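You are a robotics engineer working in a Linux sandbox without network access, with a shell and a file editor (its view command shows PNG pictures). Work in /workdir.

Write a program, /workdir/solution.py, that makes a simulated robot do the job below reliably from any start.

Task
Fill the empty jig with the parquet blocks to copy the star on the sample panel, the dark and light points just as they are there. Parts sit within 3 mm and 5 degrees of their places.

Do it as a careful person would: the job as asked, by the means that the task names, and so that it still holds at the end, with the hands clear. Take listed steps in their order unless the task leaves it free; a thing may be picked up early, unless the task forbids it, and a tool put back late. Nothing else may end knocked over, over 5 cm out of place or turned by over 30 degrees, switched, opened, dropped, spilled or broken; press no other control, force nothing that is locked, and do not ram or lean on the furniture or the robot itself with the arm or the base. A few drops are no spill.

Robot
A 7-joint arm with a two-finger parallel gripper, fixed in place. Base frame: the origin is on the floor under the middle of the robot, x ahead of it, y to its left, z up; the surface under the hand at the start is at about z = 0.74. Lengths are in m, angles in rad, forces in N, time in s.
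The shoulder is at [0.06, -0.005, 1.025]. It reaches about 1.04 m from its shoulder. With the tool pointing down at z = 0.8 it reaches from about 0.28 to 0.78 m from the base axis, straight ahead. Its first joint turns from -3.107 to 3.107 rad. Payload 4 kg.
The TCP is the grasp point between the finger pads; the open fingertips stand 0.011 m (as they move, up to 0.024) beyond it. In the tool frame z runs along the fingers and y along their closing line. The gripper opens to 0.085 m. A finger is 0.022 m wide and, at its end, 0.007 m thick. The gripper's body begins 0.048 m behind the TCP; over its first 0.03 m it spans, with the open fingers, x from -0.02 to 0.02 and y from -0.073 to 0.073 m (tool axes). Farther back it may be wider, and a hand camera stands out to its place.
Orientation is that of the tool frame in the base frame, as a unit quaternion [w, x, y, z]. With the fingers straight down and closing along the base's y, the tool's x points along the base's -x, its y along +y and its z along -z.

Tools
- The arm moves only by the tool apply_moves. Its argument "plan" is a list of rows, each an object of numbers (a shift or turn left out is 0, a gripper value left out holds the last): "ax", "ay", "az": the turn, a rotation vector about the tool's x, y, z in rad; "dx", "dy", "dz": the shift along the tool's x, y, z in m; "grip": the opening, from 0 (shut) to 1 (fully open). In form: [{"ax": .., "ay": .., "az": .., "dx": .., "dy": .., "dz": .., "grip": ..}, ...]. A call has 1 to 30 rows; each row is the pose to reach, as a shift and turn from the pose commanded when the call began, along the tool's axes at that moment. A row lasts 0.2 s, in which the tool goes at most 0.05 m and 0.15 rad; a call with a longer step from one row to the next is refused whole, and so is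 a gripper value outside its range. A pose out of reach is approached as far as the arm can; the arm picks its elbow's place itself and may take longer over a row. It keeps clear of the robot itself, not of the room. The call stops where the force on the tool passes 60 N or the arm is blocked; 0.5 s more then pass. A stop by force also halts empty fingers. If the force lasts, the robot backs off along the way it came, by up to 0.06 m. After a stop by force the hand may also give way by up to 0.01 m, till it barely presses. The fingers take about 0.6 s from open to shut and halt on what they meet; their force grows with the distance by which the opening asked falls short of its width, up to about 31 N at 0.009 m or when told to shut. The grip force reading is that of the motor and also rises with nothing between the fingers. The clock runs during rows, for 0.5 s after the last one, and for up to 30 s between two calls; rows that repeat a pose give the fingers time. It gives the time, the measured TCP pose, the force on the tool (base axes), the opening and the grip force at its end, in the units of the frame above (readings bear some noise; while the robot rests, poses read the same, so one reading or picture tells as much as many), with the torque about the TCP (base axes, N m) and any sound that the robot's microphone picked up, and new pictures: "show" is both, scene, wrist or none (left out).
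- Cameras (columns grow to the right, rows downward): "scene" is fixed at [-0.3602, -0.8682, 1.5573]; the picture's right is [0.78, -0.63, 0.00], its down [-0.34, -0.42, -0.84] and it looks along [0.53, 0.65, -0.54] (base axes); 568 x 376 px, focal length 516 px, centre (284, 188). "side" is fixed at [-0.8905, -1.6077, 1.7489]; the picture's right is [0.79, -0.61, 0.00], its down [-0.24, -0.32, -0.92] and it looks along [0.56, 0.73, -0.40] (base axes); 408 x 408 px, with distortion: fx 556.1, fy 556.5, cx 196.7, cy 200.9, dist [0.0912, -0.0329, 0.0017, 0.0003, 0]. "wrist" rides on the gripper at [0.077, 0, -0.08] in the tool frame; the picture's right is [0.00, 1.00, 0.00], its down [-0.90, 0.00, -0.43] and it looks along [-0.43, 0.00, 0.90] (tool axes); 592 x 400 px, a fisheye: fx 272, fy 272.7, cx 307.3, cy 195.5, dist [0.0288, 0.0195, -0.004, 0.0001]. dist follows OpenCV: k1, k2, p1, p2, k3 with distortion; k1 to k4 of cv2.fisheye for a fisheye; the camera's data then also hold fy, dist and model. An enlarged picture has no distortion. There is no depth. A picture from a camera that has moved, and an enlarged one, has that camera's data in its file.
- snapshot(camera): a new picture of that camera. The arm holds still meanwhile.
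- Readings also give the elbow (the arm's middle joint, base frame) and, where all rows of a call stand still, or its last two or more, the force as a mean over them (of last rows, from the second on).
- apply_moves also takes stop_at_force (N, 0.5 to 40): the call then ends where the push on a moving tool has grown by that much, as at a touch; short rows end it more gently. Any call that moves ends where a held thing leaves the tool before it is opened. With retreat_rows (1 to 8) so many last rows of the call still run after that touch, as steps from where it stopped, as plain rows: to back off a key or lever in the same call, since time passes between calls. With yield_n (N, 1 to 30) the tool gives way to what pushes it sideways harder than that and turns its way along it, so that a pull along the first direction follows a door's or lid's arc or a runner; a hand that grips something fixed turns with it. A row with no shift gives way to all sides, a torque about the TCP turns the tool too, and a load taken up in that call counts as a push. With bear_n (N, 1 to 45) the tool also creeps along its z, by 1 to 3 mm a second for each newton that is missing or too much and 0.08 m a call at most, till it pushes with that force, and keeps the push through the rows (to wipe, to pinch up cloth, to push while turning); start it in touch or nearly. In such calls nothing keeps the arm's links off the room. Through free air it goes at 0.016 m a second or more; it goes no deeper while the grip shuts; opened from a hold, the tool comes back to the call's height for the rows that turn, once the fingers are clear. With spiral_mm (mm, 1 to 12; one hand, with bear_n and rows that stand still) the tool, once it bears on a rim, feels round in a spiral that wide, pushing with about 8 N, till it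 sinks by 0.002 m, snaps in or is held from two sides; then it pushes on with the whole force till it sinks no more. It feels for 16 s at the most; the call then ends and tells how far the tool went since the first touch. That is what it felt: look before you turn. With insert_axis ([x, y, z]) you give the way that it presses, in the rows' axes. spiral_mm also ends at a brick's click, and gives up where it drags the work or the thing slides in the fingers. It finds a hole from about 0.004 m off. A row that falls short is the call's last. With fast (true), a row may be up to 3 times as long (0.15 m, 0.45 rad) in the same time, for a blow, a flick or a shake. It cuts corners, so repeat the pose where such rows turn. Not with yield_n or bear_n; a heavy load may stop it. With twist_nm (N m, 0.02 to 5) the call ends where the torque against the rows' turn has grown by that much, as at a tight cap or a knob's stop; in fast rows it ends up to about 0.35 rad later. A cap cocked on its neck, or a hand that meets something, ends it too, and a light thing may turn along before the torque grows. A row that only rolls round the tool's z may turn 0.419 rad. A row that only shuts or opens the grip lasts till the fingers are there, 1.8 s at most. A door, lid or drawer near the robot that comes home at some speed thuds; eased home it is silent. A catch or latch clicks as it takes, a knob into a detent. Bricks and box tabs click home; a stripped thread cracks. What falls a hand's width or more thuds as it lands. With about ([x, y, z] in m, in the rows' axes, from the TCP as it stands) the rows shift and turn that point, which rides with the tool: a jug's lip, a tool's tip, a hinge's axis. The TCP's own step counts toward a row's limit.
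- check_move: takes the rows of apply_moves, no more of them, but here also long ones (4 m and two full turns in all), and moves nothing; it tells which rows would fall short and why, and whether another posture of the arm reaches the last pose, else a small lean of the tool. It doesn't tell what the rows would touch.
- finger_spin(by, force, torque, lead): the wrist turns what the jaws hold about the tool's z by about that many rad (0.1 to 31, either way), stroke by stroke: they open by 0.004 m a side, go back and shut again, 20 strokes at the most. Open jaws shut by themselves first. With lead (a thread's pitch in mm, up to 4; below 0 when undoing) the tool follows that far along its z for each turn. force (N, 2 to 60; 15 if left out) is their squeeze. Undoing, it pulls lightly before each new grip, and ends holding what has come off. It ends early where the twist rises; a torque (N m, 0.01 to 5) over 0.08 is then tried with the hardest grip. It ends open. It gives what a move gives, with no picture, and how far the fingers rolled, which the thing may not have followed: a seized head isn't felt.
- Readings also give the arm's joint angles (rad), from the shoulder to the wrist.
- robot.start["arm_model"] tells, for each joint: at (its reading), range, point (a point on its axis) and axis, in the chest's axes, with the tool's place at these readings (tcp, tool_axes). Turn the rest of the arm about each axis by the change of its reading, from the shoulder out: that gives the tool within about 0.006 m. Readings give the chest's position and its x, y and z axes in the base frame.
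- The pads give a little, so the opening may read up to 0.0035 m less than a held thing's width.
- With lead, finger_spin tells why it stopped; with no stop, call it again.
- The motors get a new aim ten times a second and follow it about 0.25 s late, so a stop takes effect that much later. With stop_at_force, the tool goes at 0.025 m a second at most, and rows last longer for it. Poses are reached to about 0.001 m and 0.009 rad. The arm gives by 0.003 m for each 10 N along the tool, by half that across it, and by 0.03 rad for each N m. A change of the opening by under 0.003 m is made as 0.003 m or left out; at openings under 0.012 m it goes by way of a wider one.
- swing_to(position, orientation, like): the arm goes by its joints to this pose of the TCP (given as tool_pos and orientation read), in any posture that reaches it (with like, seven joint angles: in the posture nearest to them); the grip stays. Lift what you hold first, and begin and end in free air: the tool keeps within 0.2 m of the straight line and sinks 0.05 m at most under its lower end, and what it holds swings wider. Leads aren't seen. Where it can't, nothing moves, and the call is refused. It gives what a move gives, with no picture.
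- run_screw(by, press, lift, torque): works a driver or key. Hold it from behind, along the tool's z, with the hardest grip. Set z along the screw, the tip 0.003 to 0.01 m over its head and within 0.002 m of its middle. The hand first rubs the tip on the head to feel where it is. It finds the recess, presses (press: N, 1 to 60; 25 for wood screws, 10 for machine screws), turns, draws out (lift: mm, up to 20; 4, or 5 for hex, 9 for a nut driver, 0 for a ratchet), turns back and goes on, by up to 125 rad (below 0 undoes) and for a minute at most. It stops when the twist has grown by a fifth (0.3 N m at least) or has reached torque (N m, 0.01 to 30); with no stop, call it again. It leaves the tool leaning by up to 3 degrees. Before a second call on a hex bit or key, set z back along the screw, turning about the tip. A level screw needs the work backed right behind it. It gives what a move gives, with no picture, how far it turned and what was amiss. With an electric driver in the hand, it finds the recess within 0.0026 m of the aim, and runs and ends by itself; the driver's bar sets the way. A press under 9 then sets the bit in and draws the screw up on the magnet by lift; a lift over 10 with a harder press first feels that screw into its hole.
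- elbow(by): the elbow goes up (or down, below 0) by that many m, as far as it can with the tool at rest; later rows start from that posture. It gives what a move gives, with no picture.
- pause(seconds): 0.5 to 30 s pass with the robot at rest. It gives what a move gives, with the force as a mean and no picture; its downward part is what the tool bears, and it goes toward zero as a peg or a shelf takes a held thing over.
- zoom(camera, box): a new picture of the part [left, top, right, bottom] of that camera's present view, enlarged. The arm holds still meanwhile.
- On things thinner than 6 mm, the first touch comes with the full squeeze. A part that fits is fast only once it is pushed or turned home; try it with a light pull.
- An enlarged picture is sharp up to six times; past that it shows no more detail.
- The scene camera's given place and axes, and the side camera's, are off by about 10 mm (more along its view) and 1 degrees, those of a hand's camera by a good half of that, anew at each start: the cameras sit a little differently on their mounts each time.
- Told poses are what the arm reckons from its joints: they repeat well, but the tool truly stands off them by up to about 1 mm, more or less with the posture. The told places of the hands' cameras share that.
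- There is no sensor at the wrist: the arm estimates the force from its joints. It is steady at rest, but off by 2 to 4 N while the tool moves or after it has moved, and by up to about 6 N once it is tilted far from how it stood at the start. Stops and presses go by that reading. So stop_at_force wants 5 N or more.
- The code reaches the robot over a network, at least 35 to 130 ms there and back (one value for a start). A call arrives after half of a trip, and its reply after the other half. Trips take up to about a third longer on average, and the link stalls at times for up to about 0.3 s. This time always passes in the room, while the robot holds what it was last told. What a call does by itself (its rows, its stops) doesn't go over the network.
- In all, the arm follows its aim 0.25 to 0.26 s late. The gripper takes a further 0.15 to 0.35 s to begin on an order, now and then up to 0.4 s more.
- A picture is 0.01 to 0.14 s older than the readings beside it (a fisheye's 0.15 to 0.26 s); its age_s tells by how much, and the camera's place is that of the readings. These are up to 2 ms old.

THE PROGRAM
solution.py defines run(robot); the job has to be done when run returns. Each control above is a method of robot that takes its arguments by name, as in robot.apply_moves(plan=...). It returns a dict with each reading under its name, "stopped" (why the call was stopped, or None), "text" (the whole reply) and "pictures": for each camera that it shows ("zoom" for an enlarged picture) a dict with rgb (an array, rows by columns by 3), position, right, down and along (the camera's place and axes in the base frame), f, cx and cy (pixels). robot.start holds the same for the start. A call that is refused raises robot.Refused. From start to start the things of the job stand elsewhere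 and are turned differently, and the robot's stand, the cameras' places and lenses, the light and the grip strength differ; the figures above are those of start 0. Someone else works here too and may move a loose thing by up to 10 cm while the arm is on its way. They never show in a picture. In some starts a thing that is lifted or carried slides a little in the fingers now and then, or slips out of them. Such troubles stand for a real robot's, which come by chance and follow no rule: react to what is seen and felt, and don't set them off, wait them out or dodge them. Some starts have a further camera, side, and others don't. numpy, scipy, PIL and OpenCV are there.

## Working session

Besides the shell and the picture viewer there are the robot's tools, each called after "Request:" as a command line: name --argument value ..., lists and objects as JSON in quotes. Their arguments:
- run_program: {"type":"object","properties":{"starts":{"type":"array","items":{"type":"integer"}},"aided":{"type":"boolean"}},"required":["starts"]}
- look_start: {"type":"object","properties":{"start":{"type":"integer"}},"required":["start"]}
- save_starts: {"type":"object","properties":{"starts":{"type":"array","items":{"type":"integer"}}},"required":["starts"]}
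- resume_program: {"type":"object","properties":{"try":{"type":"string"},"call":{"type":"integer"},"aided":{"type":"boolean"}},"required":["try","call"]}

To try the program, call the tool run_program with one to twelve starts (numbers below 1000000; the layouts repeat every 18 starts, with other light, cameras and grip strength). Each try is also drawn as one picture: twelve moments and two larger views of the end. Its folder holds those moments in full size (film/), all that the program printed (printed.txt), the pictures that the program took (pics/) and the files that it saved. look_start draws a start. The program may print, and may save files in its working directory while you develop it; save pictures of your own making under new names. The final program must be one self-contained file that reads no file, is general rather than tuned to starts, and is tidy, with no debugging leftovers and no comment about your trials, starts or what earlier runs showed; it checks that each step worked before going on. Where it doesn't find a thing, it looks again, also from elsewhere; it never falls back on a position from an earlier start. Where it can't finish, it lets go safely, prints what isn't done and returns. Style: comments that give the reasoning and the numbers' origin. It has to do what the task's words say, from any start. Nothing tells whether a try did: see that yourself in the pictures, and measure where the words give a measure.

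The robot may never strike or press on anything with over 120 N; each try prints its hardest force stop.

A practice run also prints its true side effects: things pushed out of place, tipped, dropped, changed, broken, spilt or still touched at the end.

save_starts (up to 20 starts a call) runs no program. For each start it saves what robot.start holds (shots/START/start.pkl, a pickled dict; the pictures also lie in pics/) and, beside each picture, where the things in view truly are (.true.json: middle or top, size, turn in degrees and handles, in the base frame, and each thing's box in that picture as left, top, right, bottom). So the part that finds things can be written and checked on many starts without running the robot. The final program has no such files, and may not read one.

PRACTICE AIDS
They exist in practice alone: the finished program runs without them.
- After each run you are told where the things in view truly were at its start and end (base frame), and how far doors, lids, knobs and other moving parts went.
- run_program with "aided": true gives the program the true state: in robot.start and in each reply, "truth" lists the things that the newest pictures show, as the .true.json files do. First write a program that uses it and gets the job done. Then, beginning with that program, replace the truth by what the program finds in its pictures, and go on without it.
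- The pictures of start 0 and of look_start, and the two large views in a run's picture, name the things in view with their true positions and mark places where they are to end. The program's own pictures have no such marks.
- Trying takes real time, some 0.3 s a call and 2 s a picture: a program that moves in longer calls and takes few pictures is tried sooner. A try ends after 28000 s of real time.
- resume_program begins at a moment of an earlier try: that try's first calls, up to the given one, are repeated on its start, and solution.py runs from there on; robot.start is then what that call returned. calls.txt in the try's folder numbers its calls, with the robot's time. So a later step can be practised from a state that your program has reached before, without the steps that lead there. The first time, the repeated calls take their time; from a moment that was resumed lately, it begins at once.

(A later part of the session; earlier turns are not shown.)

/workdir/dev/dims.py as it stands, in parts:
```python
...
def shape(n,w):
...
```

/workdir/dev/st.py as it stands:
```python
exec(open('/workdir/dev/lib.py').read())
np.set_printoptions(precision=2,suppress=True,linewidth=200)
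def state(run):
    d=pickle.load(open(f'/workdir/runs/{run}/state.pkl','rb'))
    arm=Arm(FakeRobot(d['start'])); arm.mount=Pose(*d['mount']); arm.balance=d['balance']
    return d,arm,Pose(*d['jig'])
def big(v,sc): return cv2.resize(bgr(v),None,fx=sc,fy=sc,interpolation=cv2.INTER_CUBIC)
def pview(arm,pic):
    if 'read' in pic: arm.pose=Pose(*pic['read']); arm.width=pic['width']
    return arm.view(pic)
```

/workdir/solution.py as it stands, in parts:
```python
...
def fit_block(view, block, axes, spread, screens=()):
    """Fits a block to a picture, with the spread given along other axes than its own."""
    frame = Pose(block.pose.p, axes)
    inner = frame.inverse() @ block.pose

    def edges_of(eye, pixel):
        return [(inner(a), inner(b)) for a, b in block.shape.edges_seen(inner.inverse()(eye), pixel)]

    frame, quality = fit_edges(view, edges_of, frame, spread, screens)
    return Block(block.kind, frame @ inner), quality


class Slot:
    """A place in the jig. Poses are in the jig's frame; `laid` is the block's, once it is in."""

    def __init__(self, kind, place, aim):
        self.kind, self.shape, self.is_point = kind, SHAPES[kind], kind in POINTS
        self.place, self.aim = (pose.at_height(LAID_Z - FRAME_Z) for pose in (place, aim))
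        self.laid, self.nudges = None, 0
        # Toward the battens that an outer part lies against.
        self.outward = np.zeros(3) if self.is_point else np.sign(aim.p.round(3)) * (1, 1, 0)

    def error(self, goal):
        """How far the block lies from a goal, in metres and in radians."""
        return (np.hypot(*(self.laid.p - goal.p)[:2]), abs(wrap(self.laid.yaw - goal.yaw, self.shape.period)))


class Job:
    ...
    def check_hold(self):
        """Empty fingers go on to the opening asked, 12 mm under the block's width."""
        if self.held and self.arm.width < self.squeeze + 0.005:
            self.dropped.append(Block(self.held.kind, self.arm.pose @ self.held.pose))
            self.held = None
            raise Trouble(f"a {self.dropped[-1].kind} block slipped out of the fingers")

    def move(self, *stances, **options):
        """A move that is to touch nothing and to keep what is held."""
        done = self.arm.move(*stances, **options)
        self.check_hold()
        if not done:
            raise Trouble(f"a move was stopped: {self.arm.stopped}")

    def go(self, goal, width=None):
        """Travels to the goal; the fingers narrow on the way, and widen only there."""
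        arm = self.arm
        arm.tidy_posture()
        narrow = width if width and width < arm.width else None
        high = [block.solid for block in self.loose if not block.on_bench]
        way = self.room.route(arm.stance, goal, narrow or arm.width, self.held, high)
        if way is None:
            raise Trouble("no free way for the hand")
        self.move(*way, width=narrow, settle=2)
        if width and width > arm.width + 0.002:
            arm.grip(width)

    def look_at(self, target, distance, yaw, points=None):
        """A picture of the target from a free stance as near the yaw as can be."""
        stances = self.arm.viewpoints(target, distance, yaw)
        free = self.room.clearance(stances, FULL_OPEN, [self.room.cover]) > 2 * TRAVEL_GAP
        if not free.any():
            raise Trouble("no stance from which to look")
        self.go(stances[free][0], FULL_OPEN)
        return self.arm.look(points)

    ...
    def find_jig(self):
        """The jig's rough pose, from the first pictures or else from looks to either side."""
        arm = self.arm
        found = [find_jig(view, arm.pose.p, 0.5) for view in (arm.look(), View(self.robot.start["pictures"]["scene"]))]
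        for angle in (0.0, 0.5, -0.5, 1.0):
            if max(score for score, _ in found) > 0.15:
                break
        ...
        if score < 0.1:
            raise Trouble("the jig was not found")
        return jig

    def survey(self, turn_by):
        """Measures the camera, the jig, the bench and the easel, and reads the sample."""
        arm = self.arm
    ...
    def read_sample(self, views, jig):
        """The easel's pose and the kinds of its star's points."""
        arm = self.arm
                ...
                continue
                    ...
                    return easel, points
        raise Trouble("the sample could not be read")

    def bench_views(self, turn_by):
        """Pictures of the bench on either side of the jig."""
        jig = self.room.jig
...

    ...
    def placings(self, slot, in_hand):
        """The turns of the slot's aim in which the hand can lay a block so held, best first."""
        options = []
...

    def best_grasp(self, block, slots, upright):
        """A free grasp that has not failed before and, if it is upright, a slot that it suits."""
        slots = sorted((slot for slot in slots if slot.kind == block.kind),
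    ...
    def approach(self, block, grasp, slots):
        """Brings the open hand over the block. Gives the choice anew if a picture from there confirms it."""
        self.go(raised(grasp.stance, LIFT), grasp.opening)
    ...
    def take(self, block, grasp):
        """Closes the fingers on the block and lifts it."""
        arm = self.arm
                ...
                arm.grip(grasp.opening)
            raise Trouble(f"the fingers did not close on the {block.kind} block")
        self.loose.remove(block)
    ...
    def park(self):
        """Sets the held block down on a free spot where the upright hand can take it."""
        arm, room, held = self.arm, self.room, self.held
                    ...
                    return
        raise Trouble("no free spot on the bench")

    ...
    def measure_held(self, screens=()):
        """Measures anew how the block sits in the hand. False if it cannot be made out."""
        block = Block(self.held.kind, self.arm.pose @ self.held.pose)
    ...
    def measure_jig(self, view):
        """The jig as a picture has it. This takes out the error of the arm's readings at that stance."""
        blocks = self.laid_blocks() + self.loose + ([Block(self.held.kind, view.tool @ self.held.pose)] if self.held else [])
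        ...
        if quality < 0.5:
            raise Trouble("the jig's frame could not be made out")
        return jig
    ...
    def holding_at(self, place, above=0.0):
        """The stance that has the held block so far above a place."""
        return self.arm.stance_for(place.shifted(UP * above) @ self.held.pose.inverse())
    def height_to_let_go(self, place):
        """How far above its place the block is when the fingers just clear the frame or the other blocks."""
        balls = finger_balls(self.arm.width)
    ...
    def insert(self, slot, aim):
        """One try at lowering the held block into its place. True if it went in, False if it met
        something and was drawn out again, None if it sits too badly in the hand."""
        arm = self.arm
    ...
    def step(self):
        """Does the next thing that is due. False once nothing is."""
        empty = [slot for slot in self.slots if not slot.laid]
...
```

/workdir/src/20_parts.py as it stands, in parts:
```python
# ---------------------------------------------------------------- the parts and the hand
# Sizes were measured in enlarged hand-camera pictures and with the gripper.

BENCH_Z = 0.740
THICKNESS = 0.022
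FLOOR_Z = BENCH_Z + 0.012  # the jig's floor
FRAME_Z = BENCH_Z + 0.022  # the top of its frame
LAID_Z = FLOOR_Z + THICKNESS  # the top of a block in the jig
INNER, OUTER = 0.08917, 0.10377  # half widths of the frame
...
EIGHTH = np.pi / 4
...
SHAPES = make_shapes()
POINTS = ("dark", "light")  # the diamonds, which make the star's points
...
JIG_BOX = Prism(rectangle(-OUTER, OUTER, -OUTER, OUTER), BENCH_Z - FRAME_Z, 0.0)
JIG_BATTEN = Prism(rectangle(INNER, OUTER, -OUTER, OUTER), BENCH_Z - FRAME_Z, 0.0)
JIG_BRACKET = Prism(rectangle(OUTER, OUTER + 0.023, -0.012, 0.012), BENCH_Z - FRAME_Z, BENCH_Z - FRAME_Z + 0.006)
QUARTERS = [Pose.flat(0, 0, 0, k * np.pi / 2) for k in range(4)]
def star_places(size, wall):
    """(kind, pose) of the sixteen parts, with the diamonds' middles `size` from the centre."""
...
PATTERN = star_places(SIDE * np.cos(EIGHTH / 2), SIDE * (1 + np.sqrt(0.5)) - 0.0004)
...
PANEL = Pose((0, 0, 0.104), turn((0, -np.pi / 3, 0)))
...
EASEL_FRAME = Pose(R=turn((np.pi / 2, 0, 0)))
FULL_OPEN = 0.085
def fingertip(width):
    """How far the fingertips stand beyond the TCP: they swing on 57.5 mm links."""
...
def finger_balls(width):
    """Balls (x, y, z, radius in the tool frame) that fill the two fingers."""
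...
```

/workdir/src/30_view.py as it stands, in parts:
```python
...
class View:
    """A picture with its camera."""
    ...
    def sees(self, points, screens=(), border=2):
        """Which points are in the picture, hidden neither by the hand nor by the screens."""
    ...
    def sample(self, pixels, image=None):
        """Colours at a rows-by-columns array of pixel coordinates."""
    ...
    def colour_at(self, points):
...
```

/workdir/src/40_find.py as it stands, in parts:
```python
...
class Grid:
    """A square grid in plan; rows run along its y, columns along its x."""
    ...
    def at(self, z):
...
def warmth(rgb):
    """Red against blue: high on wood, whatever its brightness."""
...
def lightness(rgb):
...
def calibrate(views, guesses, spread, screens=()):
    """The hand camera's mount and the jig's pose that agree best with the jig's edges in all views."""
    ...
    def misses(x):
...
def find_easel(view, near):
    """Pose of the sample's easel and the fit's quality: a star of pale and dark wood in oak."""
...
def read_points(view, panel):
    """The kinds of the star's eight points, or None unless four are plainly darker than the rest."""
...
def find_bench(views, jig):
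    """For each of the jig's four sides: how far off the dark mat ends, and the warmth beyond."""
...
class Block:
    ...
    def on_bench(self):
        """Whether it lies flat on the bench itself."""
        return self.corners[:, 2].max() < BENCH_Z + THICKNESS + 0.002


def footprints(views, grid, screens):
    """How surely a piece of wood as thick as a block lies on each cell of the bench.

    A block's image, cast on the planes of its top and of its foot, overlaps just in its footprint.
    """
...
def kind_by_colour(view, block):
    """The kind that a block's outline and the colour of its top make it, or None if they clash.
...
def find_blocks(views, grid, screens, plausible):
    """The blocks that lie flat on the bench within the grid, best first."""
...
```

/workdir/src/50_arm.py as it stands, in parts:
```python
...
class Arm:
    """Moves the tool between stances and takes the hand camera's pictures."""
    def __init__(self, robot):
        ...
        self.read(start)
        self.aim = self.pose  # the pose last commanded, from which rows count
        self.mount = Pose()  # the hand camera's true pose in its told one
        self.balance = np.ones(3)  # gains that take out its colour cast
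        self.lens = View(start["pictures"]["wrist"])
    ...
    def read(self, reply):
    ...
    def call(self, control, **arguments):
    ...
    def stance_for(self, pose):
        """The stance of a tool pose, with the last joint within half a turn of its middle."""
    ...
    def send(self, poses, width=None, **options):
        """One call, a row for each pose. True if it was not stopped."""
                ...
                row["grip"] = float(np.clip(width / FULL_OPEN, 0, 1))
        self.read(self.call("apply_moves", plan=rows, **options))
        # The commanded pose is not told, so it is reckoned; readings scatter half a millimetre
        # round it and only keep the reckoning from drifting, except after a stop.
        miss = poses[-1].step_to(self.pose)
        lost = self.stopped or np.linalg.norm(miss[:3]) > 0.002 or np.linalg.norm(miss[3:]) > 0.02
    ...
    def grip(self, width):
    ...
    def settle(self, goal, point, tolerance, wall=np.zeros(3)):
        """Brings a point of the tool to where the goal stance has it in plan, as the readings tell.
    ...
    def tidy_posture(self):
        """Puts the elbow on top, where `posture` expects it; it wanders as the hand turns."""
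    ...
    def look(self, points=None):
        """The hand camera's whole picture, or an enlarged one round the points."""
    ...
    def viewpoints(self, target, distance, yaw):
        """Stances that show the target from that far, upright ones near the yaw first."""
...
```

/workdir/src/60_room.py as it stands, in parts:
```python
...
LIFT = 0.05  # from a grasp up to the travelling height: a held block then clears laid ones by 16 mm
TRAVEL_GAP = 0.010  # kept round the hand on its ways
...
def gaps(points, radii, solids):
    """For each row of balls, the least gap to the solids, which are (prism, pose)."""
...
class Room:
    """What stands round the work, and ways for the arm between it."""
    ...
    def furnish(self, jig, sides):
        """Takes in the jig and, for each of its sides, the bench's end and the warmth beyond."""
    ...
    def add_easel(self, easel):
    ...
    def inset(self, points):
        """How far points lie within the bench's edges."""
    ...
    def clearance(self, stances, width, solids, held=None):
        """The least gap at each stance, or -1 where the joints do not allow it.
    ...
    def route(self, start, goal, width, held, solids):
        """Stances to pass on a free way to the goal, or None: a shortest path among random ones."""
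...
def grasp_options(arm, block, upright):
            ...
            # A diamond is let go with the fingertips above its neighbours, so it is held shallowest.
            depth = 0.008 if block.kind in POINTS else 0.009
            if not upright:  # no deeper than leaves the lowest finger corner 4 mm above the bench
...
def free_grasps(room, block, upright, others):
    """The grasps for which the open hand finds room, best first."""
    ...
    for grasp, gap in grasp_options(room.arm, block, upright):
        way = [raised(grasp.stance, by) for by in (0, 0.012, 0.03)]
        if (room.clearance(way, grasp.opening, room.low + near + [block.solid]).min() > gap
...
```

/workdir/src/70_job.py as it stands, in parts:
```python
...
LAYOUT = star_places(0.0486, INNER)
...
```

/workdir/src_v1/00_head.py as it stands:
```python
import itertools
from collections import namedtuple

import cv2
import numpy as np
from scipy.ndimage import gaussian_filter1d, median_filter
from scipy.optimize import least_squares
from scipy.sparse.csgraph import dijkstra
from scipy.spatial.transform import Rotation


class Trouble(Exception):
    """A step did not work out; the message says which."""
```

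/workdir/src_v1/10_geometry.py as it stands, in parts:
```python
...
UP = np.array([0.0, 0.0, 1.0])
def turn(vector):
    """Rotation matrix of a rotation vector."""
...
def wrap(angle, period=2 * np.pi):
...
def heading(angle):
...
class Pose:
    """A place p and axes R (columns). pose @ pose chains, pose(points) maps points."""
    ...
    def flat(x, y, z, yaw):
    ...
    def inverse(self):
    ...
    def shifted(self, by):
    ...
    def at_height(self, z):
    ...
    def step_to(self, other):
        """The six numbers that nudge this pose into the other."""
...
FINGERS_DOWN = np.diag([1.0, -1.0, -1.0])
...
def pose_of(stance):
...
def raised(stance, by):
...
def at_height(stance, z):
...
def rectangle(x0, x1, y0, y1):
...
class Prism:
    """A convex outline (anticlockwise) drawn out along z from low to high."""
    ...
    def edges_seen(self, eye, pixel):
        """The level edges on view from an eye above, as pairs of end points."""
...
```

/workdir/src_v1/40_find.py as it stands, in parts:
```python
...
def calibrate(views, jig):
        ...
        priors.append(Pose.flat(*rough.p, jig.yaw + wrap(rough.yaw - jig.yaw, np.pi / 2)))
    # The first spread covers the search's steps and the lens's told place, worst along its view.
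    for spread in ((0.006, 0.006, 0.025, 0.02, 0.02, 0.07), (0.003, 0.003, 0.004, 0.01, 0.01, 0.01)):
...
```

```bash
cd /workdir && for s in 1 2 5; do grep nudge runs/013_start$s/trace.txt | cut -c1-200; done; grep -h " [AC] h" runs/013_start[125]/trace.txt | awk '{print $1,$2,$3,$6,$7,$8,$9}' | sort | head -60
```

```text
nudge 0.002 (0.002, 0) 0 F [-0.2 -0.1  5.5] [-0.3  0.5  5.6] z -0.0 tool [0.4 0.4] 0.002 block [0.91 0.65] 0.002 q1.00
nudge 0.002 (0, 0.002) 0 F [ 0.5 -0.9  4.2] [ 0.6 -2.2  4. ] z -0.0 tool [0.3 1.8] 0.000 block [-0.15  1.89] -0.000 q1.00
nudge 0.002 (-0.002, 0) 0.03 F [-1.1  0.1  4.4] [2.2 0.2 6.5] z -0.0 tool [-0.7  0.3] 0.030 block [-0.61 -0.15] 0.007 q1.00
nudge 0.001 (0, -0.002) -0.03 F [2.2 1.5 4.4] [2.1 2.3 2.7] z -0.2 tool [-1.1 -1.6] -0.031 block [-0.99 -2.08] -0.004 q1.00
nudge 0.003 (0.001, 0.001) 0 F [ 0.  -2.1  5.3] [ 0.5 -4.5 11.9] z -0.0 tool [0.1 0.9] 0.002 block [0.67 0.92] 0.001 q1.00
nudge 0.001 (-0.001, -0.001) 0 F [-0.6  0.6  2.9] [2.  1.1 3.5] z -0.0 tool [ 0.1 -0.5] 0.000 block [-1.45 -1.73] 0.000 q1.00
nudge 0.002 (0, 0) 0 F [ 1.6 -1.   5.8] [ 1.6 -1.6  7.7] z -0.1 tool [0. 0.] 0.000 block [ 0.24 -0.2 ] 0.000 q1.00
nudge 0.002 (0.002, 0) 0 F [-0.7  0.   6.2] [-3.7 -1.3 11.7] z 0.1 tool [0.5 0.2] 0.000 block [0.6  0.04] -0.002 q0.95
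nudge 0.002 (0, 0.002) 0 F [-1.9  0.3  6.8] [-2.9 -2.3 10.7] z 0.1 tool [0.  0.1] 0.003 block [-0.03  0.57] 0.002 q0.95
nudge 0.002 (-0.002, 0) 0.03 F [-0.1 -0.5  5.6] [ 1.7 -0.6  6.7] z -0.0 tool [-0.2  0.3] 0.032 block [-1.81  0.24] 0.007 q0.95
nudge 0.001 (0, -0.002) -0.03 F [-1.2  0.   3.8] [0.3 2.2 5.2] z 0.1 tool [-0.2 -0.9] -0.029 block [-0.49 -0.95] -0.004 q0.92
nudge 0.003 (0.001, 0.001) 0 F [-2.2 -0.5  9.4] [-4.4 -2.4 16. ] z 0.1 tool [-0.1 -0.1] -0.000 block [0.27 0.04] 0.001 q0.93
nudge 0.001 (-0.001, -0.001) 0 F [0.  0.4 4.7] [1.1 1.4 4.6] z -0.0 tool [-0.4 -0.5] -0.000 block [-1.17 -0.73] -0.000 q0.93
nudge 0.002 (0, 0) 0 F [-1.4 -0.6  7.3] [-2.  -0.9 11.4] z 0.1 tool [0. 0.] 0.000 block [0.32 0.07] 0.001 q0.91
nudge 0.002 (0.002, 0) 0 F [-2.7  0.9  4.8] [-3.6 -0.2  4.1] z -0.0 tool [1.6 0.2] 0.000 block [3.02 0.37] -0.000 q0.97
nudge 0.002 (0, 0.002) 0 F [-2.   0.4  5.7] [-1.2 -0.8  7.8] z -0.1 tool [0.1 0.4] 0.000 block [0.22 1.3 ] 0.001 q1.00
nudge 0.002 (-0.002, 0) 0.03 F [-1.6 -1.1  5.6] [ 1.7 -0.3  5.4] z -0.1 tool [-0.8  0.1] 0.024 block [-2.15 -0.35] 0.010 q1.00
nudge 0.001 (0, -0.002) -0.03 F [-1.4  0.6  2.2] [-2.2  1.9  3.8] z -0.1 tool [-0.1 -1.1] -0.027 block [-0.04 -1.37] -0.004 q1.00
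nudge 0.003 (0.001, 0.001) 0 F [-1.5 -0.5  7.2] [-5.7 -1.3 10.4] z -0.3 tool [0.7 0.5] 0.000 block [0.77 0.38] 0.000 q1.00
nudge 0.001 (-0.001, -0.001) 0 F [-1.   0.1  1.6] [0.4 0.9 2.9] z -0.2 tool [-1.1 -0.6] -0.000 block [-1.34 -0.7 ] 0.001 q1.00
nudge 0.002 (0, 0) 0 F [-1.4  0.1  3.4] [-2.1 -0.3  4.3] z -0.3 tool [0. 0.] 0.000 block [-0.1  -0.22] -0.001 q1.00
light A h0.2 [-0.13 -0.04] -0.02 arm
light A h0.3 [-0.18 -0.1 ] -0.05
light A h0.4 [-0.39 0.11] 0.03 arm
light A h3.8 [-0.51 0.17] -0.02 arm
light A h4.1 [-0.81 1.43] -0.69 arm
light A h4.6 [-0.31 0.03] -0.41 arm
light A h9.4 [-0.44 2.19] 1.25 arm
light A h9.5 [-1.17 1.9 ] -0.06
light A h9.5 [-1.82 2.23] -3.80 arm
light C h0.2 [-0.04 -0.15] -0.05 arm
light C h0.3 [-0.08 -0.31] -0.23 arm
light C h0.4 [0.11 0.96] 0.90 arm
light C h4.0 [-0.3 -0.01] -0.43 arm
light C h4.4 [-0.37 0.12] 0.35 arm
light C h4.4 [-0.47 -0.26] -0.38 arm
light C h9.1 [-0.16 0.03] -0.01 arm
light C h9.4 [-0.21 -0.33] -0.13 arm
light C h9.7 [ 0.02 -2.34] 1.33
square A h0.1 [0.02 0.08] 0.01 arm
square A h0.1 [0.05 0. ] 0.01
square A h0.3 [-0.04 -0.1 ] 0.04
square A h3.6 [-0.05 -0.25] -0.09 arm
square A h3.9 [-0.04 0.15] 0.26 arm
square A h3.9 [-0.05 0.15] -0.52 arm
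square A h8.5 [0.84 1.18] 0.52 arm
square A h8.9 [-0.21 0.19] 0.71 arm
square A h9.0 [0.14 0.05] 0.63 arm
square C h0.1 [ 0.2 -0.1] -0.22
square C h0.1 [-0.12 0.17] 0.03 arm
square C h0.1 [-0.42 -0.24] -0.15 arm
square C h4.1 [-0.26 0.03] 0.08 arm
square C h4.3 [-0. -0.14] -0.38 arm
square C h4.3 [-0.13 0.21] 0.80 arm
square C h8.6 [ 0.89 -0.45] -0.18
square C h9.2 [-0.04 0.01] -0.70 arm
square C h9.2 [-0.11 0.04] -0.72 arm
triangle A h0.3 [-0.38 -0.05] 0.35 arm
triangle A h0.4 [-0.35 -0.09] 0.08 arm
triangle A h0.5 [-0.26 0.23] 0.01 arm
triangle A h3.6 [-0.88 0.03] -0.18 arm
triangle A h3.9 [-0.44 -0.35] 0.48 arm
triangle A h4.4 [-0.2 -2.26] -0.24 arm
triangle A h8.7 [-1.28 1.28] 2.07 arm
triangle A h8.9 [-1.23 -2.78] -0.27 arm
triangle A h9.5 [-0.32 -3.45] -0.05 arm
triangle C h0.1 [-0.11 -0.09] 0.36 arm
triangle C h0.3 [-0.34 -0.17] 0.16 arm
triangle C h0.3 [-0.38 0. ] 0.44
triangle C h3.8 [-0.13 -0.14] 0.43 arm
triangle C h3.9 [-0.12 -0.01] 0.07 arm
triangle C h4.5 [ 0.07 -0.19] 0.44
triangle C h8.8 [-0.2 0.04] -0.15 arm
triangle C h8.8 [-0.31 -0.37] 0.02 arm
triangle C h9.0 [0.14 0.22] -0.11 arm
```

```bash
cd /workdir && cat > dev/t_col2.py <<'EOF'
exec(open('/workdir/dev/st.py').read())
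for run in sys.argv[1:]:
    d,arm,jig=state(run); rows={}
    for p in d['pics']:
        if 'world' not in p or p.get('dist') is not None or p['world']['held'] or not p['world']['laid']: continue
        v=pview(arm,p)
        if not v.sees(jig(JIG_BOX.top*0.8)).all(): continue
        fr=v.colour_at(jig(np.array([q((0.096,y,0)) for q in QUARTERS for y in(-0.05,0,0.05)])))
        for (k,l),(_,aim) in zip(p['world']['laid'],LAYOUT):
            pose=jig@(Pose(*l) if l else aim.at_height(0.012))
            c=v.colour_at(pose(SHAPES[k].prism.top*0.4))
            rows.setdefault(k if l else 'empty',[]).append((warmth(c),lightness(c)-lightness(fr),*c))
    print(run)
    for k,r in rows.items(): r=np.array(r); print('  ',k,len(r),r.min(0),r.max(0))
EOF
python3 dev/t_col2.py 012_start0 012_start1 012_start2 012_start3
```

```text
012_start0
   empty 120 [-0.01 -0.7  90.03 81.77 73.89] [  0.35   0.19 206.49 206.27 206.59]
   square 49 [  0.55  -0.18 207.37 143.17  69.  ] [  1.05   0.16 243.24 203.67 137.7 ]
   triangle 51 [  0.55  -0.2  209.28 144.42  70.6 ] [  1.04   0.16 243.24 203.07 137.68]
   dark 17 [  0.35  -0.67 107.79  69.31  54.51] [  0.66  -0.31 139.84 106.95  96.97]
   light 19 [ -0.02   0.32 241.88 242.08 205.23] [  0.16   0.41 243.19 252.76 247.78]
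012_start1
   empty 120 [-0.   -0.96 57.29 53.86 49.89] [  0.4    0.07 179.7  179.72 180.5 ]
   triangle 51 [  0.66  -0.21 186.79 128.97  62.4 ] [  1.05   0.19 255.11 191.93 127.51]
   square 49 [  0.67  -0.13 197.7  136.03  65.5 ] [  1.05   0.19 253.36 190.07 127.03]
   light 14 [  0.13   0.38 230.13 224.12 178.71] [  0.28   0.46 266.8  246.78 232.35]
   dark 22 [ 0.32 -0.66 98.03 64.96 51.27] [  0.61  -0.31 138.02 105.79  99.07]
012_start2
   empty 84 [-0.01 -1.2  58.05 45.26 34.  ] [  0.87   0.17 253.71 206.16 206.87]
   triangle 17 [  0.66  -0.18 214.94 148.22  73.12] [  1.03   0.17 254.21 190.77 124.06]
   square 11 [  0.76  -0.17 219.53 152.04  75.85] [  1.02   0.11 252.26 182.67 108.67]
012_start3
   empty 120 [-0.01 -0.78 71.94 67.8  63.59] [  0.28   0.1  193.45 193.89 194.76]
   triangle 49 [  0.68  -0.14 197.32 135.86  66.41] [  1.04   0.16 244.62 183.62 120.34]
   square 51 [  0.68  -0.19 197.97 134.86  64.8 ] [  1.06   0.16 244.76 186.6  120.66]
   dark 19 [ 0.32 -0.67 98.37 63.46 49.33] [  0.63  -0.35 132.2  101.67  92.61]
   light 17 [  0.09   0.36 242.95 227.99 180.66] [  0.29   0.46 244.82 253.26 223.59]
```

```bash
cd /workdir && cp -r src src_v2 && python3 - <<'EOF'
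import re
def sub(path, old, new):
    s=open(path).read(); assert s.count(old)==1,(path,old,s.count(old)); open(path,'w').write(s.replace(old,new))
sub('src/00_head.py','from collections import namedtuple','from collections import Counter, namedtuple')
sub('src/50_arm.py','''        self.aim = self.pose  # the pose last commanded, from which rows count
''','''        self.aim = self.pose  # the pose last commanded, from which rows count
        self.lately = self.pose  # where the tool was one row before it came to rest
''')
sub('src/50_arm.py','''        self.read(self.call("apply_moves", plan=rows, **options))
''','''        self.read(self.call("apply_moves", plan=rows, **options))
        reached = np.argmin([np.linalg.norm(pose.p - self.pose.p) for pose in poses])
        self.lately = poses[reached - 1] if reached else self.aim
''')
sub('src/60_room.py','for by in (0, 0.012, 0.03)]','for by in (0, 0.006, 0.012, 0.03)]')
sub('src/60_room.py','depth = 0.008 if block.kind in POINTS else 0.009','depth = 0.0075 if block.kind in POINTS else 0.009')
EOF
cat > src/70_job.py <<'EOF'
# ---------------------------------------------------------------- the job

# The parts leave 1.2 mm between them if the outer ones touch the frame and the diamonds'
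# middles lie 48.6 mm from the centre; no part is then over 1.2 mm from its place.
LAYOUT = star_places(0.0486, INNER)
TOLERANCE = np.array([0.003, np.radians(5)])  # as the task gives it
TOUCH = 6.0  # N: the least push that the force reading tells from its own errors


def fit_block(view, block, axes, spread, screens=()):
    """Fits a block to a picture, with the spread given along other axes than its own."""
    frame = Pose(block.pose.p, axes)
    inner = frame.inverse() @ block.pose

    def edges_of(eye, pixel):
        return [(inner(a), inner(b)) for a, b in block.shape.edges_seen(inner.inverse()(eye), pixel)]

    frame, quality = fit_edges(view, edges_of, frame, spread, screens)
    return Block(block.kind, frame @ inner), quality


def solids_of(blocks):
    return [block.solid for block in blocks]


class Slot:
    """A place in the jig. Poses are in the jig's frame; `laid` is the block's, once it is in."""

    def __init__(self, kind, place, aim):
        self.kind, self.shape, self.is_point = kind, SHAPES[kind], kind in POINTS
        self.place, self.aim = (pose.at_height(LAID_Z - FRAME_Z) for pose in (place, aim))
        self.laid, self.proud, self.corrections = None, False, 0
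        # Toward the battens that an outer part lies against.
        self.outward = np.zeros(3) if self.is_point else np.sign(aim.p.round(3)) * (1, 1, 0)
        top = self.shape.prism.top - UP * THICKNESS / 2
        self.rim = np.vstack([np.linspace(a, b, 6)[1::3] for a, b in zip(top, np.roll(top, -1, 0))
                              if np.linalg.norm(b - a) > 0.01])

    def take_in(self, pose):
        self.laid, self.proud = Pose.flat(*pose.p[:2], self.place.p[2], pose.yaw), False

    def twist(self, pose):
        return wrap(self.place.yaw - pose.yaw, self.shape.period)

    def error(self, pose):
        """How far a block at that pose is from the place, as a share of the tolerance."""
        return (np.abs([np.hypot(*(pose.p - self.place.p)[:2]), self.twist(pose)]) / TOLERANCE).max()

    def gaps_to(self, others, pose):
        """The gap to the nearest of the other slots' blocks, all round a block at that pose."""
        return gaps(pose(self.rim)[:, None], 0, [(other.shape.prism, other.laid or other.aim) for other in others])


class Job:
    def __init__(self, robot):
        self.robot, self.arm = robot, Arm(robot)
        self.room = Room(self.arm)
        self.slots, self.loose = [], []
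        self.held = None  # the block in the hand, with its pose in the tool's frame
        self.squeeze = 0.0  # the opening asked of the fingers to hold it
        self.misses = []  # stances of grasps that went wrong
        self.last_seen = None  # where a block went missing
        self.hunts = 0  # looks for it since then
        self.inspections = 0  # pictures of the jig since a block was last touched
        self.troubles = 0

    # ------------------------------------------------------------ moving and looking

    def laid_blocks(self, jig=None, but=None):
        return [Block(slot.kind, (jig or self.room.jig) @ slot.laid)
                for slot in self.slots if slot.laid and slot is not but]

    def lose(self, point):
        """Notes that a block was last at that point; it may have hit others since."""
        self.last_seen, self.hunts, self.inspections = point, 0, 0

    def check_hold(self):
        """Empty fingers go on to the opening asked, 12 mm under the block's width."""
        if self.held and self.arm.width < self.squeeze + 0.005:
            block, self.held = self.held, None
            self.lose(self.arm.lately(block.middle))
            raise Trouble(f"a {block.kind} block slipped out of the fingers")

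    def move(self, *stances, **options):
        """A move that is to touch nothing and to keep what is held."""
        done = self.arm.move(*stances, **options)
        self.check_hold()
        if not done:
            raise Trouble(f"a move was stopped: {self.arm.stopped}")

    def go(self, goal, width=None):
        """Travels to the goal; the fingers narrow on the way, and widen only there."""
        arm = self.arm
        arm.tidy_posture()
        narrow = width if width and width < arm.width else None
        high = solids_of(block for block in self.loose if not block.on_bench)
        way = self.room.route(arm.stance, goal, narrow or arm.width, self.held, high)
        if way is None:
            raise Trouble("no free way for the hand")
        self.move(*way, width=narrow, settle=2)
        if width and width > arm.width + 0.002:
            arm.grip(width)

    def look_at(self, target, distance, yaw, points=None):
        """A picture of the target from a free stance as near the yaw as can be."""
        stances = self.arm.viewpoints(target, distance, yaw)
        free = self.room.clearance(stances, FULL_OPEN, [self.room.cover]) > 2 * TRAVEL_GAP
        if not free.any():
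            raise Trouble("no stance from which to look")
        self.go(stances[free][0], FULL_OPEN)
        return self.arm.look(points)

    # ------------------------------------------------------------ the survey

    def find_jig(self):
        """The jig's rough pose, from the first pictures or else from looks to either side."""
        arm = self.arm
        views = arm.look(), View(self.robot.start["pictures"]["scene"])
        found = [find_jig(view, arm.pose.p, 0.5) for view in views]
        for angle in (0.0, 0.5, -0.5, 1.0):
            if max(score for score, _ in found) > 0.15:
                break
            target = (arm.shoulder + 0.45 * heading(angle)) * (1, 1, 0) + UP * BENCH_Z
            found.append(find_jig(self.look_at(target, 0.42, angle), target, 0.4))
        score, jig = max(found, key=lambda match: match[0])
        if score < 0.1:
            raise Trouble("the jig was not found")
        return jig

    def survey(self, turn_by):
        """Measures the camera, the jig, the bench and the easel, and reads the sample."""
        arm = self.arm
        self.room = room = Room(arm)
        jig = self.find_jig()
        bearing = arm.bearing(jig.p)
        yaws = sorted(bearing + wrap(jig.yaw + turn_by + k * np.pi / 2 - bearing) for k in range(4))
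        views = [self.look_at(jig.p, 0.38, yaw) for yaw in (yaws if arm.joints[6] < 0 else yaws[::-1])]
        rough = [find_jig(view, jig.p, 0.05)[1] or jig for view in views]
        rough = [Pose.flat(*pose.p, jig.yaw + wrap(pose.yaw - jig.yaw, np.pi / 2)) for pose in rough]
        # The spread covers the search's steps and the lens's told place, worst along its view.
        arm.mount, jig = calibrate(views, rough, (0.006, 0.006, 0.025, 0.02, 0.02, 0.07))
        floor = np.mean([view.colour_at(jig(JIG_BOX.top * 0.5 - UP * 0.01)) for view in views], 0)
        arm.balance *= floor.mean() / floor  # the jig's floor is a neutral grey
        for view in views:
            view.rgb *= floor.mean() / floor

        easel, points = self.read_sample(views, jig)
        # The star is copied as one sees it who faces the sample: its top is the jig's far side.
        jig = min((jig @ quarter for quarter in QUARTERS), key=lambda pose: abs(wrap(pose.yaw - easel.yaw)))
        room.furnish(jig, find_bench(views, jig))
        room.add_easel(easel)

        # Views from the sides fix the camera's roll, and near ones its distance from the fingers.
        views += self.bench_views(turn_by)
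        views += [self.look_at(jig.p, 0.19, jig.yaw + side * np.pi / 2)
                  for side in ((1, -1) if arm.joints[6] > 0 else (-1, 1))]
        arm.mount, room.jig = calibrate(views, [jig] * len(views), (0.006, 0.006, 0.004, 0.01, 0.01, 0.025),
                                        [room.easel])
        self.loose = self.detect(views, Grid(jig.p, 0.6, 0.0025, jig.yaw))
        kinds = [kind for kind, _ in PATTERN[:8]] + points
        self.slots = [Slot(kind, place, aim) for kind, (_, place), (_, aim) in zip(kinds, PATTERN, LAYOUT)]

    def read_sample(self, views, jig):
        """The easel's pose and the kinds of its star's points."""
        arm = self.arm
        for angle in (None, 0.0, -0.8, 0.8):
            if angle is not None:
                yaw = arm.bearing(jig.p) + angle
                views = [self.look_at(jig.p + 0.12 * heading(yaw), 0.42, yaw + np.pi / 2)]
            easel, quality = max((find_easel(view, jig.p) for view in views), key=lambda fit: fit[1])
            if quality < 0.85:
                continue
            # From over the jig, the star is in plain view beside the fingers.
            yaws = easel.yaw + np.array([1, -1]) * np.pi / 2
            for yaw in sorted(yaws, key=lambda yaw: abs(wrap(yaw - arm.stance[3]))):
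                view = self.look_at((jig.p + easel.p) / 2, 0.41, yaw)
                panel, quality = fit_edges(view, star_edges, easel @ PANEL,
                                           (0.006, 0.006, 0.006, 0.04, 0.02, 0.04), spacing=0.003)
                points = read_points(view, panel)
                if quality > 0.85 and points:
                    return easel, points
        raise Trouble("the sample could not be read")

    def bench_views(self, turn_by):
        """Pictures of the bench on either side of the jig."""
        jig = self.room.jig
        sides = (1, -1) if jig.inverse()(self.arm.pose.p)[1] > 0 else (-1, 1)
        return [self.look_at(jig((x, side * 0.29, 0)), 0.33, jig.yaw + way * side * np.pi / 2 + turn_by)
                for side in sides for x, way in ((-0.04, 1), (0.14, -1))]

    # ------------------------------------------------------------ keeping track of the blocks

    def detect(self, views, grid):
        """The blocks that the views show lying flat on the bench."""
        room = self.room
        things = [room.easel] + solids_of(block for block in self.loose if not block.on_bench)

        def plausible(block):
            return (room.inset(block.middle) > -0.03 and gaps(block.middle[None], 0, things) > 0.008
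                    and gaps(block.pose(block.shape.prism.top - UP * 0.01), 0, [(JIG_BOX, room.jig)]) > -0.003)

        return find_blocks(views, grid, [room.easel], plausible)

    def update(self, found):
        """Lists blocks just seen in place of those that they overlap."""
        self.loose = found + [old for old in self.loose if not old.on_bench
                              or all(np.linalg.norm(old.middle - new.middle) > 0.032 for new in found)]

    def missing(self):
        """The kinds of which fewer blocks are known than the star needs."""
        known = Counter(block.kind for block in self.loose + self.laid_blocks())
        return list(Counter(slot.kind for slot in self.slots) - known)

    def hunt(self):
        """One more look for missing blocks: where one was last, all over the bench, or in the jig."""
        jig, (rounds, stage) = self.room.jig, divmod(self.hunts, 3)
        turn_by = 0.7 * (rounds + 1)
        self.hunts += 1
        if stage == 1:
            views = self.bench_views(turn_by) + [self.look_at(jig((-0.1, 0, 0)), 0.33, jig.yaw + turn_by)]
            self.update(self.detect(views, Grid(jig.p, 0.6, 0.0025, jig.yaw)))
        elif stage == 2:
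            self.look_round(jig.p, turn_by)
        elif self.last_seen is not None:
            self.look_round(self.last_seen, 0.7 * rounds)

    def look_round(self, point, turn_by):
        """Looks from three sides for missing blocks near a point, however they have come to lie."""
        arm, jig, near = self.arm, self.room.jig, np.r_[point[:2], FRAME_Z]
        yaw, way = arm.stance[3] + turn_by, -np.sign(arm.joints[6])
        views = [self.look_at(near, 0.26, yaw + way * angle) for angle in (0, 1.6, 3.1)]
        self.update(self.detect(views, Grid(near, 0.16, 0.002)))
        for kind in self.missing():
            known = solids_of(self.loose + self.laid_blocks()) + self.room.low[1:] + [(JIG_FLOOR, jig)]
            block, merit = find_stray(views, kind, near, 0.12, known)
            if merit < 0.7:
                continue
            if not block.on_edge:
                block = self.measure_stray(self.look_at(block.middle, 0.2, arm.stance[3], block.corners), block) or block
            # One that fell into a place of its kind needs sliding at most.
            pose = jig.inverse() @ block.pose
            homes = [slot for slot in self.slots if slot.kind == kind and not slot.laid and slot.error(pose) < 2.5]
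            if homes and block.corners[:, 2].max() < LAID_Z + 0.004:
                homes[0].take_in(pose)
            else:
                self.loose.append(block)

    def measure_stray(self, view, block):
        """A block that may lie aslant, as a near picture has it, or None."""
        screens = solids_of(other for other in self.loose + self.laid_blocks() if other is not block)
        seen, quality = fit_block(view, block, np.eye(3), (0.004, 0.004, 0.003, 0.15, 0.15, 0.08),
                                  screens + self.room.low[1:])
        for level in BENCH_Z, FLOOR_Z, FRAME_Z, LAID_Z:
            if seen.pose.tilt < 0.05 and abs(seen.pose.p[2] - THICKNESS - level) < 0.003:
                seen.pose = Pose.flat(*seen.pose.p[:2], level + THICKNESS, seen.pose.yaw)
        return seen if quality > 0.5 else None

    def look_again(self, block):
        """Brings the list up to date round a block; gives it as it lies now, or None."""
        if block.on_bench:
            found = self.detect([self.arm.look()], Grid(block.pose.p, 0.16, 0.002))
        else:
            found = list(filter(None, [self.measure_stray(self.arm.look(block.corners), block)]))
        self.loose.remove(block)
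        self.update(found)
        for seen in found:
            if seen.kind == block.kind and np.linalg.norm(seen.middle - block.middle) < 0.02:
                return seen
        self.lose(block.middle)
        return None

    # ------------------------------------------------------------ taking a block

    def placings(self, slot, in_hand):
        """The turns of the slot's aim in which the hand can lay a block so held, best first."""
        options = []
        for angle in np.arange(0, 6, slot.shape.period):
            stance = self.arm.stance_for(self.room.jig @ slot.aim @ Pose.flat(0, 0, 0, angle) @ in_hand.inverse())
            if self.room.clearance([stance, raised(stance, 0.04)], FULL_OPEN, []).min() > TRAVEL_GAP:
                # From outside, the camera has the nearest batten of the frame right below it.
                options.append((-heading(stance[3]) @ self.room.jig.R @ slot.aim.p, angle))
        return [angle for _, angle in sorted(options)]

    def best_grasp(self, block, slots, upright):
        """A free grasp that has not failed before and, if it is upright, a slot that it suits."""
        slots = sorted((slot for slot in slots if slot.kind == block.kind),
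                       key=lambda slot: np.linalg.norm(self.room.jig(slot.aim.p) - block.pose.p))
        for grasp in free_grasps(self.room, block, upright, self.loose + self.laid_blocks()):
            if any(np.abs((grasp.stance - miss) * (1, 1, 1, 0.1, 0.1, 0.1)).max() < 0.01 for miss in self.misses):
                continue
            in_hand = pose_of(grasp.stance).inverse() @ block.pose
            slot = next((slot for slot in slots if self.placings(slot, in_hand)), None) if upright else None
            if slot or not upright:
                return block, grasp, slot
        return None

    def choose(self, blocks, slots):
        """The next block, grasp and slot: one to lay, one to fetch, else one that is in the way."""
        blocks = sorted((block for block in blocks if not block.on_edge),
                        key=lambda block: np.linalg.norm(block.pose.p - self.arm.pose.p))
        crowding = [other for block in blocks if block.on_bench for other in self.loose
                    if 0 < np.linalg.norm(other.pose.p - block.pose.p) < 0.11]
        choices = (self.best_grasp(block, slots, upright)
                   for group, upright in ((blocks, True), (blocks, False), (crowding, False)) for block in group)
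        return next(filter(None, choices), None)

    def approach(self, block, grasp, slots):
        """Brings the open hand over the block. Gives the choice anew if a picture from there confirms it."""
        self.misses.append(grasp.stance)  # unless the hand gets there
        self.go(raised(grasp.stance, LIFT), grasp.opening)
        self.misses.pop()
        block = self.look_again(block)
        choice = block and (grasp.upright and self.best_grasp(block, slots, True)
                            or self.best_grasp(block, slots, False))
        if choice:
            way = raised(choice[1].stance, LIFT) - self.arm.stance
            if np.linalg.norm(way[:3]) < 0.03 and np.linalg.norm(way[3:]) < 0.45:
                return choice
        return None

    def take(self, block, grasp):
        """Closes the fingers on the block and lifts it."""
        arm = self.arm
        above, near = raised(grasp.stance, LIFT), raised(grasp.stance, 0.024)
        if abs(grasp.opening - arm.width) > 0.003:
            arm.grip(grasp.opening)
        self.move(above, near, settle=1)
        arm.settle(near, (0, 0, fingertip(grasp.width)), 0.0008)
        self.squeeze, self.inspections = max(0.0, grasp.width - 0.012), 0
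        reached = arm.move(grasp.stance, step=0.005, settle=1, stop_at_force=TOUCH + 2 * (not grasp.upright))
        if reached:
            arm.grip(self.squeeze)
        if not reached or not -0.005 < arm.width - grasp.width < (0.003 if grasp.upright else 0.016):
            self.misses.append(grasp.stance)
            if reached:
                arm.grip(grasp.opening)
            raise Trouble(f"the fingers did not close on the {block.kind} block")
        self.loose.remove(block)
        self.held = Block(block.kind, arm.pose.inverse() @ block.pose)
        self.move(above, step=0.02)

    def release(self):
        """Lets go and rises clear. Gives the block as it was in the hand last."""
        arm = self.arm
        self.check_hold()
        block, width, self.held = Block(self.held.kind, arm.pose @ self.held.pose), arm.width, None
        # Opened wide at once, the block would follow one pad; from a hair's gap it drops straight.
        arm.send([arm.aim] * 3, width + 0.002)
        arm.grip(width + 0.009)
        return block

    def rise(self):
        """Goes straight up till the fingers are above all blocks."""
        self.move(at_height(self.arm.stance, max(self.arm.stance[2], LAID_Z + 0.065)), step=0.02)

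    def park(self):
        """Sets the held block down on a free spot where the upright hand can take it."""
        arm, room, held = self.arm, self.room, self.held
        spots = Grid(room.jig.p, 0.45, 0.02, room.jig.yaw).at(BENCH_Z + 0.011).reshape(-1, 3)
        things = solids_of(self.loose) + [(JIG_BOX, room.jig)]
        space = np.min([gaps(spots[:, None], 0, things), gaps(spots[:, None] + UP * [[0], [0.1]], 0.06, room.tall),
                        room.inset(spots)], 0)
        radius = np.linalg.norm((spots - arm.shoulder)[:, :2], axis=1)
        cost = np.linalg.norm(spots - arm.pose.p, axis=1) + 8 * (0.075 - space).clip(0)
        cost[(space < 0.052) | (radius < 0.32) | (radius > 0.66)] = np.inf
        yaw_now = (arm.pose @ held.pose).yaw
        for spot in spots[np.argsort(cost)[:np.isfinite(cost).sum()]]:
            for angle in sorted(np.arange(-7, 8) * 0.4, key=abs):
                block = Block(held.kind, Pose.flat(*spot[:2], BENCH_Z + THICKNESS, yaw_now + angle))
                stance = raised(arm.stance_for(block.pose @ held.pose.inverse()), 0.001)
                if (room.clearance(stance, arm.width + 0.012, things)[0] > 0.005
                        and room.clearance(raised(stance, LIFT), arm.width, [room.cover], held)[0] > 0.008):
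                    self.go(raised(stance, LIFT))
                    self.move(raised(stance, 0.018))
                    arm.move(stance, step=0.005, settle=1, stop_at_force=TOUCH + 2)
                    self.release()
                    self.loose.append(block)
                    self.rise()
                    return
        raise Trouble("no free spot on the bench")

    # ------------------------------------------------------------ laying it

    def measure_held(self, screens=()):
        """Measures anew how the block sits in the hand. False if it cannot be made out."""
        view = self.arm.look(self.arm.pose(self.held.corners))
        block = Block(self.held.kind, view.tool @ self.held.pose)
        # Between the pads it can slide and pitch, but hardly move otherwise.
        for slide, pitch, enough in ((0.003, 0.05, 0.8), (0.012, 0.35, 0.7)):
            seen, quality = fit_block(view, block, view.tool.R, (slide, 0.002, slide, 0.03, pitch, 0.04), screens)
            if quality > enough:
                if np.linalg.norm(block.pose.step_to(seen.pose)[3:5]) < 0.02:  # within the fit's own scatter
                    level = Block(block.kind, Pose(seen.pose.p, block.pose.R))
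                    seen = fit_block(view, level, view.tool.R, (0.001, 0.001, 0.002, 0, 0, 0.04), screens)[0]
                self.held = Block(block.kind, view.tool.inverse() @ seen.pose)
                return True
        return False

    def measure_jig(self, view):
        """The jig as a picture has it. This takes out the error of the arm's readings at that stance."""
        blocks = self.laid_blocks() + self.loose
        if self.held:
            blocks.append(Block(self.held.kind, view.tool @ self.held.pose))
        screens = solids_of(block for block in blocks if np.linalg.norm(block.pose.p - self.room.jig.p) < 0.2)
        jig, quality = fit_edges(view, jig_edges, self.room.jig, (0.003, 0.003, 0.002, 0.005, 0.005, 0.012),
                                 screens, 0.002)
        if quality < 0.5:
            raise Trouble("the jig's frame could not be made out")
        return jig

    def best_fit(self, slot):
        """Where a block is to go: an outer one against the frame, a diamond midway between its neighbours."""
        if not slot.is_point:
            return slot.aim
        others = [other for other in self.slots if other is not slot]

        def pinches(x):
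            gap = slot.gaps_to(others, slot.aim @ Pose.flat(x[0], x[1], 0, x[2]))
            return np.r_[(0.002 - gap).clip(0), 0.3 * x * (1, 1, 0.03)] * 1e3

        x = least_squares(pinches, np.zeros(3), x_scale=(1e-3, 1e-3, 0.03)).x
        return slot.aim @ Pose.flat(x[0], x[1], 0, x[2])

    def holding_at(self, place, above=0.0):
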